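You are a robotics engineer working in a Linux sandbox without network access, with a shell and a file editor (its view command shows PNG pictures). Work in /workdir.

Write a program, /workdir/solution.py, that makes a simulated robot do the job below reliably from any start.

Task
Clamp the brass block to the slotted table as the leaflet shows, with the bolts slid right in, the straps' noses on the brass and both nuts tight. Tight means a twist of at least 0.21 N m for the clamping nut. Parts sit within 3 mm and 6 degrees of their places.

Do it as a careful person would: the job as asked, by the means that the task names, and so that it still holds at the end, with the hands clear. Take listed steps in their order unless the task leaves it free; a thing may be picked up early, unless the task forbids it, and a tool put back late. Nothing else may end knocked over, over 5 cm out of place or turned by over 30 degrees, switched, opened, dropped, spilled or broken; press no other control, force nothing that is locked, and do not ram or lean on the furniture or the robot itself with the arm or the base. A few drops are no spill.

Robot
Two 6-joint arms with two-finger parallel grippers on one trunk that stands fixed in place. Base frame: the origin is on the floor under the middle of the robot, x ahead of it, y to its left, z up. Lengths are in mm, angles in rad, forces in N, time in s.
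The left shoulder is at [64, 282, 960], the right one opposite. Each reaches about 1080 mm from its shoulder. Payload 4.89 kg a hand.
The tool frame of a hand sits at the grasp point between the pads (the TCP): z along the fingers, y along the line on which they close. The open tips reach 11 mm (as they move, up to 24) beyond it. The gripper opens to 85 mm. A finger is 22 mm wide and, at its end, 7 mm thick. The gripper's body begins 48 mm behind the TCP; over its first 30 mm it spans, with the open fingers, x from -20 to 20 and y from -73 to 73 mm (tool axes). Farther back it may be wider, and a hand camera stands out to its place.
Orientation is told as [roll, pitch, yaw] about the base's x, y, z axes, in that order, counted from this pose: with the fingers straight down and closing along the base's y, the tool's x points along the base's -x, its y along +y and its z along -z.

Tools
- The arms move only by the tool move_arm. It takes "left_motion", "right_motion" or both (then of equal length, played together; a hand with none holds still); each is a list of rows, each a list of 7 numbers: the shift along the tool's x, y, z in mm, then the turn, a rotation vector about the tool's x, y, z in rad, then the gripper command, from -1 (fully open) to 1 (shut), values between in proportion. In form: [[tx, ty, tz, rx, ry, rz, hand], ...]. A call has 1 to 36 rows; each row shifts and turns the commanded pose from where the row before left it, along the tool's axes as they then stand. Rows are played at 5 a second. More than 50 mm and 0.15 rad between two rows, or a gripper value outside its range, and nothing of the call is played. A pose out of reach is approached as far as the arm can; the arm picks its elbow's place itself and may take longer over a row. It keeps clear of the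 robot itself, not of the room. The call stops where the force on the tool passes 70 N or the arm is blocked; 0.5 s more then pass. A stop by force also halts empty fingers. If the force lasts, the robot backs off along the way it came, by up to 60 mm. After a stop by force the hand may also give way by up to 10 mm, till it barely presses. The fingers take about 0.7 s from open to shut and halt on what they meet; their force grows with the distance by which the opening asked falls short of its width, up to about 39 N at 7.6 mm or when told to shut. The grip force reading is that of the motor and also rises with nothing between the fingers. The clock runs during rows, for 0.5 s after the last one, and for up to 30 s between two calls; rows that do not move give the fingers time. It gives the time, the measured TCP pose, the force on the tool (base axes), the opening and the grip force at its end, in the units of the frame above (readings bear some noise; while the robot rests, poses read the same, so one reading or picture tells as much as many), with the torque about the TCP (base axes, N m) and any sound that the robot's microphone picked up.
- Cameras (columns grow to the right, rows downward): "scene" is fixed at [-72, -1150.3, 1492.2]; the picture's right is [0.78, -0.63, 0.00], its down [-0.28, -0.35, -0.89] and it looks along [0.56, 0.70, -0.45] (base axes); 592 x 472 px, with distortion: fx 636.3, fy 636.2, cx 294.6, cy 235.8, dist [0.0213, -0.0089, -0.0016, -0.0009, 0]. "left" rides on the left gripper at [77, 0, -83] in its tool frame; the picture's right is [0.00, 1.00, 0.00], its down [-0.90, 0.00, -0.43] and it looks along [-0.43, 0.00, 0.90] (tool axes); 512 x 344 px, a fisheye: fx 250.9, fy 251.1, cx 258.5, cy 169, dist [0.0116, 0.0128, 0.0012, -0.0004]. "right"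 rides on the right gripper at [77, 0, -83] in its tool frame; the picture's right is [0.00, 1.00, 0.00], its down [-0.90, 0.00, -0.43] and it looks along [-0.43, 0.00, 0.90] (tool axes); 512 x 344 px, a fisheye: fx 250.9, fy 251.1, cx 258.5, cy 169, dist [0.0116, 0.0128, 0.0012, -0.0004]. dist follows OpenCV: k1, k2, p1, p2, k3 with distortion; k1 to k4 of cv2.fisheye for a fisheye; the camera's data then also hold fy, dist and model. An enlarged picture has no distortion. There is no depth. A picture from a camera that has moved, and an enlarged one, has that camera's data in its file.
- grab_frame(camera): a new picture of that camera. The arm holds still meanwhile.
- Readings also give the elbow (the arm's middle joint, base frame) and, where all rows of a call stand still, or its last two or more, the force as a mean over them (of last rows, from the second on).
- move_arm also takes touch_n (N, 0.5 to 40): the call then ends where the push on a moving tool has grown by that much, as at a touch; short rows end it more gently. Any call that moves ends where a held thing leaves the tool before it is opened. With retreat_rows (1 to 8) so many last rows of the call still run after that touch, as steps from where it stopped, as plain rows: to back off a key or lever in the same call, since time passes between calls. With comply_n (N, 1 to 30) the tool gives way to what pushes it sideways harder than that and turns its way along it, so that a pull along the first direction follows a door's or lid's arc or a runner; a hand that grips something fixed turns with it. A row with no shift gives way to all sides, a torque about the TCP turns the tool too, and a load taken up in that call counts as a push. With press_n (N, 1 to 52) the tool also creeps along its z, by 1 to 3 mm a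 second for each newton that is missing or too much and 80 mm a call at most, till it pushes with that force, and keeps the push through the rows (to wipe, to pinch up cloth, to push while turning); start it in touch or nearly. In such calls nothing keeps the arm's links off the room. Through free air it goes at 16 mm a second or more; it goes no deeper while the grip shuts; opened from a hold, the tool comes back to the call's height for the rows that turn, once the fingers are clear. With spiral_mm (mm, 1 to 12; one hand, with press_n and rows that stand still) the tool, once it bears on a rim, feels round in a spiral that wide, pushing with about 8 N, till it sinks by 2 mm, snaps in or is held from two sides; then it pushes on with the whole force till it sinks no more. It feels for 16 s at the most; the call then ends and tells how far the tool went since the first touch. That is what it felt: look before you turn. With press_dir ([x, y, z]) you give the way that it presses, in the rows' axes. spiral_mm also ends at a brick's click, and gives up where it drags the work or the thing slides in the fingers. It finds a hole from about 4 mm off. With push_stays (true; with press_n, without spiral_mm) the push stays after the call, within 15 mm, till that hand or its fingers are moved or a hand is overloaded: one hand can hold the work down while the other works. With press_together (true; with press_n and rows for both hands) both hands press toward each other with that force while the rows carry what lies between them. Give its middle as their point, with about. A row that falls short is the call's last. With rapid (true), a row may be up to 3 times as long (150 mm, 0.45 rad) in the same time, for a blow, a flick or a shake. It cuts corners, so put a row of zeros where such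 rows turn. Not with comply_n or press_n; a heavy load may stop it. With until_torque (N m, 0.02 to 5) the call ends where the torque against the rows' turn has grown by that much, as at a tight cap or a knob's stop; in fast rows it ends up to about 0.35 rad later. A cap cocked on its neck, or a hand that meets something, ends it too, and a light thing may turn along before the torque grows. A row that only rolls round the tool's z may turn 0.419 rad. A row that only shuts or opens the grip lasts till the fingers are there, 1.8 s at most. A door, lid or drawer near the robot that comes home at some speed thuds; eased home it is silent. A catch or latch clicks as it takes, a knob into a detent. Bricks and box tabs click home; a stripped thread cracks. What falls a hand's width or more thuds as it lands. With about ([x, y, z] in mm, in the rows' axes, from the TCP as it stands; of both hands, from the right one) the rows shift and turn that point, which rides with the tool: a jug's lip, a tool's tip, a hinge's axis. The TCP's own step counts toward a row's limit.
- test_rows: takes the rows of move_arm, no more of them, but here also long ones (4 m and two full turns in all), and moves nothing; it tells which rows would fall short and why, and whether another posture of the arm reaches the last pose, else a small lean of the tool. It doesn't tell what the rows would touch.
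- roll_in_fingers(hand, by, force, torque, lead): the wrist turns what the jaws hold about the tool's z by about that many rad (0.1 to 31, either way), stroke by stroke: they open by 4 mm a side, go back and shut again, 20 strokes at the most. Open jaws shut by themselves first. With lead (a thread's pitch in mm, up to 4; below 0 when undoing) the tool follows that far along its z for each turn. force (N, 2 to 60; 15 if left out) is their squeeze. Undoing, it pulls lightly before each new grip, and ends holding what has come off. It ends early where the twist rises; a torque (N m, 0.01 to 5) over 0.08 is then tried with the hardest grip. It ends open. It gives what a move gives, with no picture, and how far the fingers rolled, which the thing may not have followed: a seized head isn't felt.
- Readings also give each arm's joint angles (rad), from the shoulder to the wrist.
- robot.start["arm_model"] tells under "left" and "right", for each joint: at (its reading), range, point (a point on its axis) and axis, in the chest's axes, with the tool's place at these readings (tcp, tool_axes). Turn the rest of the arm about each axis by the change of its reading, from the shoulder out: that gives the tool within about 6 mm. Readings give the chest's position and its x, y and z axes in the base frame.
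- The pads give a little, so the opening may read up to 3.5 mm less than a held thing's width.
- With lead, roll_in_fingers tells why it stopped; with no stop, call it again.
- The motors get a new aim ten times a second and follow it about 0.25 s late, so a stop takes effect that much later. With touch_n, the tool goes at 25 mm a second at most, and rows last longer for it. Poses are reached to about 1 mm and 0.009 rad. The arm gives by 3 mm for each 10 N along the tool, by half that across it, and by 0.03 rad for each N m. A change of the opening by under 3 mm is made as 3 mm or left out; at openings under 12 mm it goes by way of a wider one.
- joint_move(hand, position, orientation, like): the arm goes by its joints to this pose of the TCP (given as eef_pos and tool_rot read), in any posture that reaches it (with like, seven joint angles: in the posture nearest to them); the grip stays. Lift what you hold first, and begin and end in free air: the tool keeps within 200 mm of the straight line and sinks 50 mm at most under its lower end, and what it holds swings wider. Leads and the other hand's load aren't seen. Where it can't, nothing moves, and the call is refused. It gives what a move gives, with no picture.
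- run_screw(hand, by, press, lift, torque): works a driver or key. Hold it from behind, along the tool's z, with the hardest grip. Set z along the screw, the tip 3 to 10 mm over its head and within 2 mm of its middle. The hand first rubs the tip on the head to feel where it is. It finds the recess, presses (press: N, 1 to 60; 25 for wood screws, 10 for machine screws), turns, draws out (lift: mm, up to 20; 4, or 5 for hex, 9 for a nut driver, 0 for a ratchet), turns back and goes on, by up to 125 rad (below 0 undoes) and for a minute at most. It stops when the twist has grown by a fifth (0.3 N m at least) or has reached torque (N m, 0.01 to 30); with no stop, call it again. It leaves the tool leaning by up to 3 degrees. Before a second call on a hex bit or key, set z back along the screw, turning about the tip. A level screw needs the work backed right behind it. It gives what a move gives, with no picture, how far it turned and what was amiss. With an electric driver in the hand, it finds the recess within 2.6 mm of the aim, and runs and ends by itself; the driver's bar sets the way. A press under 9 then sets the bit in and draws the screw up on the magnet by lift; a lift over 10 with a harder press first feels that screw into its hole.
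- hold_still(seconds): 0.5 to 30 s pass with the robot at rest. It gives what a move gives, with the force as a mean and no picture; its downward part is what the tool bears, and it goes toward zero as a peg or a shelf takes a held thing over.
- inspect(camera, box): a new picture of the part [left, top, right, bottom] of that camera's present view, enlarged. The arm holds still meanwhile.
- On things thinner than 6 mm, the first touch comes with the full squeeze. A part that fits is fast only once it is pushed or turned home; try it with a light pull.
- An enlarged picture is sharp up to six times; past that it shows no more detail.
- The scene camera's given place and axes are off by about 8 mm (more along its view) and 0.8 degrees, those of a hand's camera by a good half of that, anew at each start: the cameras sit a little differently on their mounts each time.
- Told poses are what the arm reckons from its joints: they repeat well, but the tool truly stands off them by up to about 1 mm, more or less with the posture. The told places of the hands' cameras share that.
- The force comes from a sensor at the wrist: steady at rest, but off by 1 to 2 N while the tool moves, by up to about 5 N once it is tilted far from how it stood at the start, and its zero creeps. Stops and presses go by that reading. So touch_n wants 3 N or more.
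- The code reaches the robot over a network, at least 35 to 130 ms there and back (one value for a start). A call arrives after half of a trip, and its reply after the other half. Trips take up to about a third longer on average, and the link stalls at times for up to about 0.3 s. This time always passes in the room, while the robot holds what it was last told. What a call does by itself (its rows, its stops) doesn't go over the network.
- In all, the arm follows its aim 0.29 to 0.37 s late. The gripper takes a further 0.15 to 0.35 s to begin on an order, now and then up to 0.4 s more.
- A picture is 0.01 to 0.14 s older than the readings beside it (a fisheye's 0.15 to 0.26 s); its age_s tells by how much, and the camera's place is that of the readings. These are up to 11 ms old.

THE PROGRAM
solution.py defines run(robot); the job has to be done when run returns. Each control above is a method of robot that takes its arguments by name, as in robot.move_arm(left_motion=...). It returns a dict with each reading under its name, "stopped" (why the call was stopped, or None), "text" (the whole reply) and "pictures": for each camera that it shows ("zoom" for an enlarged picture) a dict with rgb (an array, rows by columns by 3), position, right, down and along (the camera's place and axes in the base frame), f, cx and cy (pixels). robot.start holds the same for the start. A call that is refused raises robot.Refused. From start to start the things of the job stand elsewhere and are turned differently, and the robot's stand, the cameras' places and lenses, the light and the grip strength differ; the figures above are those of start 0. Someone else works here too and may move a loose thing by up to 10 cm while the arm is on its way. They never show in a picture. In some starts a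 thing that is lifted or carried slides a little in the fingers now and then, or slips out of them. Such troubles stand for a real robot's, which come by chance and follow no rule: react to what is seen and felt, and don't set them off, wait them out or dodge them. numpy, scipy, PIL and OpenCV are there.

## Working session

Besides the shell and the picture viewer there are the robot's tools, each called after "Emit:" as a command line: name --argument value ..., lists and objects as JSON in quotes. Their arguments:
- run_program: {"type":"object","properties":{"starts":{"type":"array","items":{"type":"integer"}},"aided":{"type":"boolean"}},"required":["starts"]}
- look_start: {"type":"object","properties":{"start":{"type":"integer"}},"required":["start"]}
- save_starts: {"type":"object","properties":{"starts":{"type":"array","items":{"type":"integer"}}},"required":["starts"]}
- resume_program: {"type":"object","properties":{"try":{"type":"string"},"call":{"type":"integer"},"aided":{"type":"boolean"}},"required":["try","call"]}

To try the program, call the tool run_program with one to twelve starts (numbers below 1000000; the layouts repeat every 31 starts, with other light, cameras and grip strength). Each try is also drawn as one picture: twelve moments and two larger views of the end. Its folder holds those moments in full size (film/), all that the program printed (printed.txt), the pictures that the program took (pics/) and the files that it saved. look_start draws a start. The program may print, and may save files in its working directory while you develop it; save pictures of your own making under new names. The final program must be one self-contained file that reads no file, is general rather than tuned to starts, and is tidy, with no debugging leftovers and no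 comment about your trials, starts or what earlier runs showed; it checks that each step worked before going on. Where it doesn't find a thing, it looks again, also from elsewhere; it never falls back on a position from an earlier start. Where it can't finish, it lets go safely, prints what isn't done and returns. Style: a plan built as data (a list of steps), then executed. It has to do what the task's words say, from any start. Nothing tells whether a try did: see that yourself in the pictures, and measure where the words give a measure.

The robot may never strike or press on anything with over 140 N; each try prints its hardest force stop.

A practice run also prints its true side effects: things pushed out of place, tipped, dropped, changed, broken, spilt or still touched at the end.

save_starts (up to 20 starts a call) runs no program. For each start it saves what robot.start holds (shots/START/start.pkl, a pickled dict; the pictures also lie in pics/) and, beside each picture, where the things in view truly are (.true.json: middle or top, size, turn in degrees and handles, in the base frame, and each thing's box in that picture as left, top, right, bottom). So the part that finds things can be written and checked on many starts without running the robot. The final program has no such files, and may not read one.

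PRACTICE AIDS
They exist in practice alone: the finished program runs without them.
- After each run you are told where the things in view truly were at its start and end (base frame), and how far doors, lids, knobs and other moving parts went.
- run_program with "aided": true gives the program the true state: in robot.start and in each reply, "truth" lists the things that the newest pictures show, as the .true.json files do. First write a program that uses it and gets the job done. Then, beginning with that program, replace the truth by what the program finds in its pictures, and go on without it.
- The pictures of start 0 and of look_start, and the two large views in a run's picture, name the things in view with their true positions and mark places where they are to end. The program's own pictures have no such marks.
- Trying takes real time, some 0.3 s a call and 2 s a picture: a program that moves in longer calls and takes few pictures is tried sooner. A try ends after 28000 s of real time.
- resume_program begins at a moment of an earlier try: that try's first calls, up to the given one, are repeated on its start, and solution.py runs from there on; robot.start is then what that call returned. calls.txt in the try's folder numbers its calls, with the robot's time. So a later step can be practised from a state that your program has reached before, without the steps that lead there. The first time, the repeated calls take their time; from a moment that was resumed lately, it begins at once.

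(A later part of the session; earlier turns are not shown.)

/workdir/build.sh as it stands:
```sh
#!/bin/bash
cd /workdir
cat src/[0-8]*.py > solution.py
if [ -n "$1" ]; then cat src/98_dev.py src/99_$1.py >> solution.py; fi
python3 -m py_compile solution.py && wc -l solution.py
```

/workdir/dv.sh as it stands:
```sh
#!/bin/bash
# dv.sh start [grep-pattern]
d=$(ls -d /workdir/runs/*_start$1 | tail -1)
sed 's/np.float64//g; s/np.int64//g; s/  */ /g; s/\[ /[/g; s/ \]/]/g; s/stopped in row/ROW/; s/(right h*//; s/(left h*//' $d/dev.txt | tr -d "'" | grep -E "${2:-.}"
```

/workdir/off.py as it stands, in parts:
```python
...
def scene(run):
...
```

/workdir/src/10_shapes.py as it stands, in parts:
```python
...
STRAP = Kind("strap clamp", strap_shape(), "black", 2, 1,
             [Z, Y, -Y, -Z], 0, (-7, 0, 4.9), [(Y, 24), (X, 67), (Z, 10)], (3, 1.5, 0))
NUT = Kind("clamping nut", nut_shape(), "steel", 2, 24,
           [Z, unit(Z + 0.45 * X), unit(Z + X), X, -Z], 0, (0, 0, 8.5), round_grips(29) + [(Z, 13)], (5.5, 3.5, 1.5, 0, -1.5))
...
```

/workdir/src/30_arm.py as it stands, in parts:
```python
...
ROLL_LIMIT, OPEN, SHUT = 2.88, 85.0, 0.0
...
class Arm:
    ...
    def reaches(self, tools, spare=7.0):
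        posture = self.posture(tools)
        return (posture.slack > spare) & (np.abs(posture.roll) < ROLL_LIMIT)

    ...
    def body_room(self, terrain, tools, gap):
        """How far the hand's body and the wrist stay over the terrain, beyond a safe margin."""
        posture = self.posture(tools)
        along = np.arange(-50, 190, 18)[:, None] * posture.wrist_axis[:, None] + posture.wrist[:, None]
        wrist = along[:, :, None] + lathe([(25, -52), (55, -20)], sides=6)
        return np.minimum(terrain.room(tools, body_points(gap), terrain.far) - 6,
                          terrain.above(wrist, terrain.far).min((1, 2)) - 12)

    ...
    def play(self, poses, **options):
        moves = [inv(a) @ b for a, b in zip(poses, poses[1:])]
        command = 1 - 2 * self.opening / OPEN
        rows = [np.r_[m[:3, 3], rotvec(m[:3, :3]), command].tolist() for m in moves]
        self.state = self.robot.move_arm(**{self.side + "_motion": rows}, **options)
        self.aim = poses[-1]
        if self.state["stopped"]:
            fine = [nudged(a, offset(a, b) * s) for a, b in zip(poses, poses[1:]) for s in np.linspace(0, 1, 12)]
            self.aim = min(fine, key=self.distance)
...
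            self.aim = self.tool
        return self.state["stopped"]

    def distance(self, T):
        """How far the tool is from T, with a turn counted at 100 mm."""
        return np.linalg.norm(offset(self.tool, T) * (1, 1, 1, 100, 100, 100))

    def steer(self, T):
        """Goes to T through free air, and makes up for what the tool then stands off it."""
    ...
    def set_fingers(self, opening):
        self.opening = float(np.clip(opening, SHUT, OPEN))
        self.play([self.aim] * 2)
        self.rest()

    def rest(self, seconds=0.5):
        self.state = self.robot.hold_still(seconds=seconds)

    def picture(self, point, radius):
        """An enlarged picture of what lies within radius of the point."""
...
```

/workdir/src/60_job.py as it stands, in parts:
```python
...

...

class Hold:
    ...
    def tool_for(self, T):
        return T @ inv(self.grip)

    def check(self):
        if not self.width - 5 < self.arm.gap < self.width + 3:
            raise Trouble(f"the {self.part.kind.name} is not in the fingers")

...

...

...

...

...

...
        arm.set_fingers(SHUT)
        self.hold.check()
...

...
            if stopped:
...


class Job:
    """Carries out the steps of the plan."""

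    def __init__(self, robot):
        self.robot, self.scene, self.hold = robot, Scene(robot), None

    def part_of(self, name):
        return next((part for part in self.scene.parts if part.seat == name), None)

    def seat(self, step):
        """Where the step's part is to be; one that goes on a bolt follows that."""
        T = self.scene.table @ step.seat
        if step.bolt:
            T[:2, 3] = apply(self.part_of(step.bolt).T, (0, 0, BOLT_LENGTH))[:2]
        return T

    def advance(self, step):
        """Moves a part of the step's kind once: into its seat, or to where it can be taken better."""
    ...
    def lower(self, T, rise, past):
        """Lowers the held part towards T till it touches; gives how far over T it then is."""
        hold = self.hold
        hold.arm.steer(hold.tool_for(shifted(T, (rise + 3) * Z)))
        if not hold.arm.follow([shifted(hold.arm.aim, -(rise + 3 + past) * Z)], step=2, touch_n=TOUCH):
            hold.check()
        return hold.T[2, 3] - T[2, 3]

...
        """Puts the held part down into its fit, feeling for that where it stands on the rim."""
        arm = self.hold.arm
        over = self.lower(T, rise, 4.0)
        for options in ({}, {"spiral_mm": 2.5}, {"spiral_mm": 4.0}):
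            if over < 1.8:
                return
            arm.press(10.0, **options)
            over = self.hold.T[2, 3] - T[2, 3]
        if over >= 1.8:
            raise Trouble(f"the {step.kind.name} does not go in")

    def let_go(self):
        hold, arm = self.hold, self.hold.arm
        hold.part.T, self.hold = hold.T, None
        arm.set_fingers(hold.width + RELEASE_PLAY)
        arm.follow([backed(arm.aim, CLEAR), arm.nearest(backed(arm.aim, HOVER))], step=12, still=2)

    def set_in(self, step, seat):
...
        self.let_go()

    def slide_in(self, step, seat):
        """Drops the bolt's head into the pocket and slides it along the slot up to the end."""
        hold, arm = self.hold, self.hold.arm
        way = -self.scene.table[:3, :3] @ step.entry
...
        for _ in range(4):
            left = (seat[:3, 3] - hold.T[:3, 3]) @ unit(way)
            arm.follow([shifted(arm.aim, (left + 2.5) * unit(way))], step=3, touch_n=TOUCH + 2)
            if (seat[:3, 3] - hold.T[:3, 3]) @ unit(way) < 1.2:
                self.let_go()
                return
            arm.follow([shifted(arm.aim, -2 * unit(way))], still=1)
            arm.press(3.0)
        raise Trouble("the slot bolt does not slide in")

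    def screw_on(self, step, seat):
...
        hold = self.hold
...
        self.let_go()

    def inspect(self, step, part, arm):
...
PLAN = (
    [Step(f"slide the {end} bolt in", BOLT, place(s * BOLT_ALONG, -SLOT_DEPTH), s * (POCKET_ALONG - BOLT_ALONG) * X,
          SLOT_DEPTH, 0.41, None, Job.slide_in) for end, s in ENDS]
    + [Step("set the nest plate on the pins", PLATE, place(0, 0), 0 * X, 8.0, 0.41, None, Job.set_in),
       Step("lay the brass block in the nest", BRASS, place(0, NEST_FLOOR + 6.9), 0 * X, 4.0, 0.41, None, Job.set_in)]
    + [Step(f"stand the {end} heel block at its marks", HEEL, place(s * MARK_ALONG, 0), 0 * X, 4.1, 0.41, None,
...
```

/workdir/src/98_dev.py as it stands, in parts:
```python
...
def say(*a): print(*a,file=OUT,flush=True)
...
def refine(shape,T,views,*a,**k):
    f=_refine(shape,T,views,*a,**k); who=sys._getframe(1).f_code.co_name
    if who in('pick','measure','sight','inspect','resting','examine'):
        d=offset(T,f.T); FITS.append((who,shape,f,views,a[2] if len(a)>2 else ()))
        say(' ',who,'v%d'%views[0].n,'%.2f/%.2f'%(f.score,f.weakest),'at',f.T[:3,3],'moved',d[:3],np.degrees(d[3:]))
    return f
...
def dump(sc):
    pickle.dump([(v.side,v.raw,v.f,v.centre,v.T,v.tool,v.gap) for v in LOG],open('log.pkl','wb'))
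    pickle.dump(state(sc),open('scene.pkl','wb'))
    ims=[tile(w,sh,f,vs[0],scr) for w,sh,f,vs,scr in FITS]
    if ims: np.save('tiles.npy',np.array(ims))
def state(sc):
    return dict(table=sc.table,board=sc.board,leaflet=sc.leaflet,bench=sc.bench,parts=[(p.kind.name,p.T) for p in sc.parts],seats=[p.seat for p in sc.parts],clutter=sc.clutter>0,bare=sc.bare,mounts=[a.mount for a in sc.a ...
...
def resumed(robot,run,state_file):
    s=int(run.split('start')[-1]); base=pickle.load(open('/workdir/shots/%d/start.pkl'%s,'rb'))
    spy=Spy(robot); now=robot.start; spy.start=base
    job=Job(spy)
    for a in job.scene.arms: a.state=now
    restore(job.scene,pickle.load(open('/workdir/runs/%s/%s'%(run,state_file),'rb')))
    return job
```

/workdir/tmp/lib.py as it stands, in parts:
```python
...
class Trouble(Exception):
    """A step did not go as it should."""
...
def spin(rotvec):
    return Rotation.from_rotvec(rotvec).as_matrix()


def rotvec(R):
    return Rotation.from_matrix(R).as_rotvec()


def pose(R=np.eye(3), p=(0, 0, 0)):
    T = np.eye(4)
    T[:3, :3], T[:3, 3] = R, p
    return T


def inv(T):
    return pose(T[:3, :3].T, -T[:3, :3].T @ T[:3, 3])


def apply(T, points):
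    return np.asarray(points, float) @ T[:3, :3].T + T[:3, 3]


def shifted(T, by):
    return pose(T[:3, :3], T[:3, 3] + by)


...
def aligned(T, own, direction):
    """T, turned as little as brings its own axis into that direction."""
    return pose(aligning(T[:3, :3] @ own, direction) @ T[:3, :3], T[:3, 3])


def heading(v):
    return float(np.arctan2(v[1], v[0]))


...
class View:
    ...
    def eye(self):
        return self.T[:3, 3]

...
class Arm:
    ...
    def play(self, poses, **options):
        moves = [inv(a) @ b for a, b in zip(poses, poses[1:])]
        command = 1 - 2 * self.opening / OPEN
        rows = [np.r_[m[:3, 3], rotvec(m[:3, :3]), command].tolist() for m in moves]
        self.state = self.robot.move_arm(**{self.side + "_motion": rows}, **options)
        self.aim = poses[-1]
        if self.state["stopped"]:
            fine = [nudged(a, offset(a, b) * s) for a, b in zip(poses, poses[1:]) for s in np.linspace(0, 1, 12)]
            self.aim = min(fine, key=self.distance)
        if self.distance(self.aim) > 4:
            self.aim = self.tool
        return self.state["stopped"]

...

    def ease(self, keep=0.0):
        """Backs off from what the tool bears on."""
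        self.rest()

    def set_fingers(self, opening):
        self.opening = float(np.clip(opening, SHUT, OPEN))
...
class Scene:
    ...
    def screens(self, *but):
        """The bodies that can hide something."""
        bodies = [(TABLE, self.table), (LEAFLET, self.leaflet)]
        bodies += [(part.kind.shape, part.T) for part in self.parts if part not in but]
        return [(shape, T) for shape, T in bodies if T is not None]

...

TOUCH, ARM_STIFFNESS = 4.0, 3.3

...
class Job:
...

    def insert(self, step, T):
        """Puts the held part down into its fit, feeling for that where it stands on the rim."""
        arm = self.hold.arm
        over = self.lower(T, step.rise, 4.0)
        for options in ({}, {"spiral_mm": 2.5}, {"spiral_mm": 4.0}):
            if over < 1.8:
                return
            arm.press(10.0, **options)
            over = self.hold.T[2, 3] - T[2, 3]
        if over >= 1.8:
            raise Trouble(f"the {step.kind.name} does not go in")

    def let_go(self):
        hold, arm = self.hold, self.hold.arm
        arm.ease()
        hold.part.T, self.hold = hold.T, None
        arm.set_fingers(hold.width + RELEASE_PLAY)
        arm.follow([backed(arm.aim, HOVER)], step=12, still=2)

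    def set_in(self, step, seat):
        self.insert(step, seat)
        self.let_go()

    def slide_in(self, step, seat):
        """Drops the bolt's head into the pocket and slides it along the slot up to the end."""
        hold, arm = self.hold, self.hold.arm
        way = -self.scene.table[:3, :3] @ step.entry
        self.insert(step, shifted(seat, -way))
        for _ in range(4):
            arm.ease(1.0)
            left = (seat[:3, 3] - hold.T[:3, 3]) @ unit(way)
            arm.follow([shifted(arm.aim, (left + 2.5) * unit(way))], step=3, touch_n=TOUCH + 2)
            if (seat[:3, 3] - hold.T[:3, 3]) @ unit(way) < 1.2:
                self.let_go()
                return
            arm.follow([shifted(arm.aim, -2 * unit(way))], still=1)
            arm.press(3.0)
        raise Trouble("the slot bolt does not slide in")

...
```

```bash
cd /workdir
python3 - <<'E'
s=open('src/60_job.py').read()
s=s.replace('''    def screw_on(self, step, seat):
        raise Trouble("todo")
''','''    def screw_on(self, step, seat):
        """Sets the nut on the bolt, runs it down and tightens it."""
        hold = self.hold
        self.insert(step, shifted(seat, THREAD * Z), step.rise - THREAD)
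        wrench = Wrench(self.scene, hold, self.scene.table @ step.seat)
        wrench.turn_till(SNUG, 0.3, 26)
        wrench.turn_till(TIGHT, 0.1, 3)
        wrench.turn_till(TIGHT, 0.05, 2)
        self.let_go()
''')
s=s.replace('''    def insert(self, step, T):''','''    def insert(self, step, T, rise):''').replace("self.lower(T, step.rise, 4.0)","self.lower(T, rise, 4.0)")
s=s.replace("self.insert(step, seat)","self.insert(step, seat, step.rise)").replace("self.insert(step, shifted(seat, -way))","self.insert(step, shifted(seat, -way), step.rise)")
s=s.replace("        arm.ease()\n","").replace("            arm.ease(1.0)\n","")
s=s.replace("TOUCH, ARM_STIFFNESS = 4.0, 3.3","TOUCH, PITCH, THREAD, SNUG, TIGHT = 4.0, 1.25, 7.2, 0.09, 0.26")
s=s.replace('''class Job:''','''class Wrench:
    """A hand that turns a nut stroke by stroke, about the line on which its bolt belongs."""

    def __init__(self, scene, hold, seat):
        self.scene, self.hold, self.arm, self.seat = scene, hold, hold.arm, seat
        self.upright = pose(aligned(self.arm.aim, Z, -Z)[:3, :3], np.r_[seat[:2, 3], self.arm.aim[2, 3]])
        self.lowest = hold.tool_for(seat)[2, 3]
        self.angle, self.fresh = 0.0, True
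        terrain = scene.terrain(hold.part)
        angles = np.arange(-30, 31) * 0.1
        tools = np.array([self.swung(self.upright, a, self.lowest - self.upright[2, 3]) for a in angles])
        blocked = angles[~self.arm.reaches(tools) | (self.arm.body_room(terrain, tools, hold.width + 8) < 0)]
        back, forth = max([-3.0, *(blocked[blocked < 0] + 0.1)]), min([3.0, *(blocked[blocked > 0] - 0.1)])
        self.first = max(back, min(forth - 3.0, 0.0), -3.0)
        self.last = min(forth, self.first + 3.0)

    def swung(self, T, by, rise=0.0):
        """T turned clockwise about the bolt's line."""
        R, axis = spin(-Z * by), self.seat[:3, 3]
        return pose(R @ T[:3, :3], axis + R @ (T[:3, 3] - axis) + rise * Z)

    def swing(self, to, rate, pitch=0.0, **options):
        start, by = self.arm.aim, to - self.angle
        angles = np.linspace(0, by, int(abs(by) / rate) + 2)
        path = [self.swung(start, a, max(-pitch * a / (2 * np.pi), min(self.lowest - start[2, 3], 0))) for a in angles]
        stopped = self.arm.play(path[:37], **options)
        turned = -rotvec(self.arm.aim[:3, :3] @ start[:3, :3].T)[2]
        self.angle += turned
        return stopped, turned

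    def regrip(self):
        arm = self.arm
        arm.set_fingers(self.hold.width + 8)
        self.swing(self.first, 0.4)
        arm.steer(self.swung(self.upright, self.first, arm.aim[2, 3] - self.upright[2, 3]))
        arm.set_fingers(SHUT)
        self.hold.check()
        self.fresh = True

    def turn_till(self, torque, rate, strokes):
        """Turns on till the twist is that high, each stroke starting from a fresh, unloaded grip."""
        for _ in range(strokes):
            if not self.fresh or self.last - self.angle < 0.5:
                self.regrip()
            self.fresh = False
            stopped, turned = self.swing(self.last, rate, PITCH, until_torque=torque)
            if stopped:
                return turned
        raise Trouble("the clamping nut does not come tight")


class Job:''')
open('src/60_job.py','w').write(s)
s=open('src/30_arm.py').read()
s=s.replace('''    def ease(self, keep=0.0):
        """Backs off from what the tool bears on."""
        self.rest()

''','')
s=s.replace('''        if self.distance(self.aim) > 4:''','''        if self.distance(self.aim) > 4 or "now the measured" in (self.state["stopped"] or ""):''')
open('src/30_arm.py','w').write(s)
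E
cat > src/99_n.py <<'E'
_rg=Wrench.regrip
def probe(self):
    sc=self.scene; arm=self.arm; hold=self.hold
    strap=min((p for p in sc.parts if p.kind is STRAP),key=lambda p:np.linalg.norm(p.T[:3,3]-self.seat[:3,3]))
    T=hold.T; v=arm.picture(apply(T,(0,0,0)),50)
    n=max((refine(NUT.shape,shifted(T,dz*Z),[v],(2,1.2,.8),(T,np.eye(3),(.3,.3,10,1e-3,1e-3,1e-3)),sc.screens(hold.part)) for dz in(-2,0,2)),key=lambda f:f.merit)
    f=refine(STRAP.shape,strap.T,[v],(2,1.2,.8),(strap.T,np.eye(3),(2,2,.02,1e-3,1e-3,.1)),sc.screens(strap)+[(NUT.shape,n.T)]); strap.T=f.T
    L=inv(self.seat)@f.T
    say('  strap yaw %.1f'%np.degrees(heading(L[:3,0])),L[:2,3],'%.2f'%f.score,'nut',apply(inv(self.seat),n.T[:3,3]),'hand %.1f'%(T[2,3]-self.seat[2,3]))
def regrip(self): _rg(self); probe(self)
Wrench.regrip=regrip
_sw=Wrench.swing
def swing(self,to,rate,pitch=0.,**o):
    r=_sw(self,to,rate,pitch,**o)
    if o: say('  swing',o,'STOP' if r[0] else '','%.2f'%r[1],self.arm.state[self.arm.side+'_wrist_torque'][2],self.arm.force)
    return r
Wrench.swing=swing
_lg=Job.let_go
def run(robot):
    job=resumed(robot,'009_start0','scene.pkl'); sc=job.scene
    try:
        job.advance(PLAN[9])
        for k in range(3):
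            if not job.part_of(PLAN[8].name): job.advance(PLAN[8])
    except Trouble as t: say(t)
    except Exception: traceback.print_exc(file=OUT); OUT.flush()
    finally: dump(sc)
E
./build.sh n
```

```text
1681 solution.py
```

Emit:
resume_program --try "009_start0" --call 365

```text
start 0: the program ran to its end; ended at 1321 s after 394 calls; force stops 0; side effects: none; picture: runs/013_start0/film.png
truly, at the start (base frame, mm): slotted table middle [800.0, -187.0, 797.0], turned -87.0 degrees; nest plate middle [797.0, 267.0, 796.0], turned 127.0 degrees; brass block middle [704.0, 296.0, 794.0], turned 180.0 degrees; slot bolt middle [807.0, 81.0, 818.0], turned -90.0 degrees; heel block middle [884.0, 136.0, 803.0], turned 81.0 degrees; strap clamp middle [772.0, 170.0, 794.0], turned 90.0 degrees; slot bolt middle [811.0, -6.0, 818.0], turned -85.0 degrees; heel block middle [866.0, 15.0, 805.0], turned -90.0 degrees; strap clamp middle [842.0, 161.0, 794.0], turned -90.0 degrees; clamping nut middle [692.0, 110.0, 786.0], turned -43.0 degrees; clamping nut middle [691.0, -42.0, 786.0], turned -28.0 degrees; clamp set board middle [807.0, 143.0, 787.0], turned -90.0 degrees; large screwdriver middle [794.0, 592.0, 792.0], turned -112.0 degrees
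truly, at the end (base frame, mm): slotted table middle [800.0, -187.0, 797.0], turned -87.0 degrees; nest plate middle [800.0, -187.0, 813.0], turned 93.0 degrees; brass block middle [800.0, -187.0, 824.0], turned -88.0 degrees; slot bolt middle [798.0, -137.0, 824.0], turned -90.0 degrees; heel block middle [796.0, -105.0, 817.0], turned 92.0 degrees; strap clamp middle [797.0, -132.0, 836.0], turned 91.0 degrees; slot bolt middle [802.0, -238.0, 824.0], turned -94.0 degrees; heel block middle [804.0, -268.0, 817.0], turned 93.0 degrees; strap clamp middle [803.0, -242.0, 836.0], turned -87.0 degrees; clamping nut middle [802.0, -238.0, 847.0], turned -96.0 degrees; clamping nut middle [798.0, -137.0, 847.0], turned -134.0 degrees; steel gear middle [980.0, -365.0, 789.0], turned -90.0 degrees; digital scale middle [1045.0, -225.0, 789.0], turned -90.0 degrees; brass pulley middle [1050.0, -365.0, 790.0], turned -90.0 degrees; hand file middle [988.0, 35.0, 791.0], turned 94.0 degrees; aluminium blank middle [1045.0, -75.0, 786.0], turned -76.0 degrees
truly, parts that move: digital scale tare button slides from 0 (shut) to 2 (open) mm: -0 at the start, -0 to -0 on the way, -0 at the end
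```

```bash
cd /workdir && ./dv.sh 0 "==|strap yaw|swing|lower|Trace|Error|nut" | cut -c1-200
```

```text
== screw the second nut tight call 0 t 689.3
 lower over -0.10
 swing {until_torque: 0.09} 2.90 0.02 [-0.4 -0.5 2.7]
 strap yaw -0.4 [-0.06 0.84] 0.77 nut [0.37 0.69 6.08] hand 6.2
 swing {until_torque: 0.09} 3.00 0.02 [-2.1 0.8 0.3]
 strap yaw -0.6 [0.09 0.65] 0.78 nut [0.91 0.68 6.07] hand 6.5
 swing {until_torque: 0.09} 3.00 0.01 [-1.9 2.8 -0.4]
 strap yaw -0.8 [-0.02 0.45] 0.78 nut [0.22 0.18 5.67] hand 5.1
 swing {until_torque: 0.09} 3.00 0.0 [-2.4 1.8 -0.1]
 strap yaw -1.3 [-0.31 0.21] 0.80 nut [0.69 -0.11 5.37] hand 4.3
 swing {until_torque: 0.09} 3.00 -0.01 [-0.2 3.5 0.1]
 strap yaw -1.3 [-0.33 0.06] 0.78 nut [0.4 0.6 4.03] hand 4.6
 swing {until_torque: 0.09} 3.00 -0.01 [-2.2 1.6 -0.2]
 strap yaw -1.3 [-0.47 -0.03] 0.78 nut [0.08 0.81 3.21] hand 3.4
 swing {until_torque: 0.09} 3.00 0.01 [-1.6 1.3 -0.4]
 strap yaw -1.3 [-0.27 0.04] 0.77 nut [0.06 0.51 2.82] hand 2.8
 swing {until_torque: 0.09} 3.00 0.01 [-3.7 2.5 -0.3]
 strap yaw -1.4 [-0.51 -0.08] 0.78 nut [0.01 0.29 2.35] hand 2.3
 swing {until_torque: 0.09} 3.00 0.03 [-2.1 1.1 0.2]
 strap yaw -1.3 [-0.45 -0.01] 0.79 nut [0.33 0.5 1.68] hand 1.7
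 swing {until_torque: 0.09} 3.00 0.0 [-3.5 1.5 0.5]
 strap yaw -1.4 [-0.71 -0.21] 0.81 nut [-0.03 0.03 1.] hand 1.4
 swing {until_torque: 0.09} 3.00 0.03 [-2.5 2.1 2.5]
 strap yaw -1.3 [-0.46 -0.25] 0.81 nut [-1.05 0.04 0.08] hand 0.5
 swing {until_torque: 0.09} 3.00 0.03 [0.6 -1. 3.]
 strap yaw -1.3 [0.08 0.13] 0.76 nut [0.97 0.26 0.63] hand 0.4
 swing {until_torque: 0.09} STOP 3.00 -0.13 [-0.1 0. 0.3]
 strap yaw -1.3 [-0.31 -0.16] 0.77 nut [-0.44 0.73 -0.31] hand 0.5
 swing {until_torque: 0.26} STOP 0.75 -0.24 [0.1 -1.3 0.8]
 strap yaw -1.6 [-0.59 -0.31] 0.76 nut [-0.81 0.44 -0.23] hand 0.8
 swing {until_torque: 0.26} STOP 0.12 -0.24 [-0.7 0.4 0.7]
== screw the first nut tight call 184 t 978.9
 lower over 0.39
== screw the first nut tight call 211 t 1035.7
 lower over 0.30
 swing {until_torque: 0.09} 2.80 0.02 [0.3 -1. 1.5]
 strap yaw 0.0 [-0.07 -0.49] 0.75 nut [-0.12 -0.38 6.43] hand 6.4
 swing {until_torque: 0.09} 3.00 0.01 [2.6 -3.5 1.2]
 strap yaw -0.0 [-0.2 -0.42] 0.78 nut [0.11 -0.43 5.55] hand 7.2
 swing {until_torque: 0.09} 3.00 0.01 [1.8 -4.3 3.2]
 strap yaw -0.1 [-0.71 -0.67] 0.67 nut [-0.59 -0.92 4.37] hand 5.9
 swing {until_torque: 0.09} 3.00 -0.01 [-0.5 -2.8 4.]
 strap yaw -0.1 [-0.27 -0.61] 0.75 nut [-0.92 -0.91 3.99] hand 5.8
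 swing {until_torque: 0.09} 3.00 0.0 [-2.1 -0.2 3.7]
 strap yaw -0.1 [-0.68 -0.56] 0.65 nut [0.14 -0.02 4.39] hand 4.7
 swing {until_torque: 0.09} 3.00 0.01 [2.1 -2.7 2.9]
 strap yaw -0.3 [-0.54 -0.55] 0.70 nut [0.38 -0.21 3.43] hand 3.8
 swing {until_torque: 0.09} 3.00 0.01 [2.5 -2.5 0.3]
 strap yaw -0.1 [-0.78 -0.47] 0.67 nut [-0.67 -0.73 2.] hand 3.3
 swing {until_torque: 0.09} 3.00 -0.01 [-0.4 -2.2 3.6]
 strap yaw -0.1 [-0.61 -0.59] 0.66 nut [-0.88 -0.39 2.14] hand 2.3
 swing {until_torque: 0.09} 3.00 0.01 [0.5 -0.9 1.]
 strap yaw -0.1 [-0.66 -0.73] 0.69 nut [0.07 -0.82 1.16] hand 1.9
 swing {until_torque: 0.09} 3.00 0.01 [1. -4.4 1.]
 strap yaw -0.1 [-0.62 -0.53] 0.69 nut [-0.38 -0.43 0.69] hand 1.5
 swing {until_torque: 0.09} 3.00 0.0 [-1.2 -2.8 2.7]
 strap yaw -0.1 [-0.73 -0.58] 0.69 nut [-0.15 -0.36 0.42] hand 1.3
 swing {until_torque: 0.09} 3.00 0.02 [-0.3 -0.8 2.9]
 strap yaw -0.1 [-0.78 -0.52] 0.71 nut [0.06 -0.11 0.41] hand 0.5
 swing {until_torque: 0.09} STOP 2.43 -0.17 [0.9 -0.5 1.9]
 strap yaw -0.2 [-0.79 -0.65] 0.71 nut [-1.05 0.97 1.51] hand 0.0
 swing {until_torque: 0.26} STOP 0.30 -0.26 [-0.2 -0.3 0.8]
 strap yaw -0.1 [-0.81 -0.87] 0.69 nut [-0.7 -0.81 -0.43] hand 0.2
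 swing {until_torque: 0.26} STOP 0.05 -0.25 [-0.1 -0.5 0.9]
```

```bash
cd /workdir; ls; wc -l src/*.py; cat build.sh dv.sh
```

```text
__pycache__
base.py
build.sh
dv.sh
geomfit.py
gf2.py
mont.py
off.py
pics
runs
shots
solution.py
src
start0
t1.py
t2.py
t3.py
t4.py
t5.py
tmp
tru.py
  199 src/00_head.py
  131 src/10_shapes.py
  207 src/20_vision.py
  179 src/25_finding.py
  232 src/30_arm.py
  215 src/40_scene.py
  124 src/50_planning.py
  290 src/60_job.py
   77 src/98_dev.py
    9 src/99_a.py
   27 src/99_n.py
   22 src/99_s2.py
   15 src/99_survey.py
 1727 total
#!/bin/bash
cd /workdir
cat src/[0-8]*.py > solution.py
if [ -n "$1" ]; then cat src/98_dev.py src/99_$1.py >> solution.py; fi
python3 -m py_compile solution.py && wc -l solution.py
#!/bin/bash
# dv.sh start [grep-pattern]
d=$(ls -d /workdir/runs/*_start$1 | tail -1)
sed 's/np.float64//g; s/np.int64//g; s/  */ /g; s/\[ /[/g; s/ \]/]/g; s/stopped in row/ROW/; s/(right h*//; s/(left h*//' $d/dev.txt | tr -d "'" | grep -E "${2:-.}"
```

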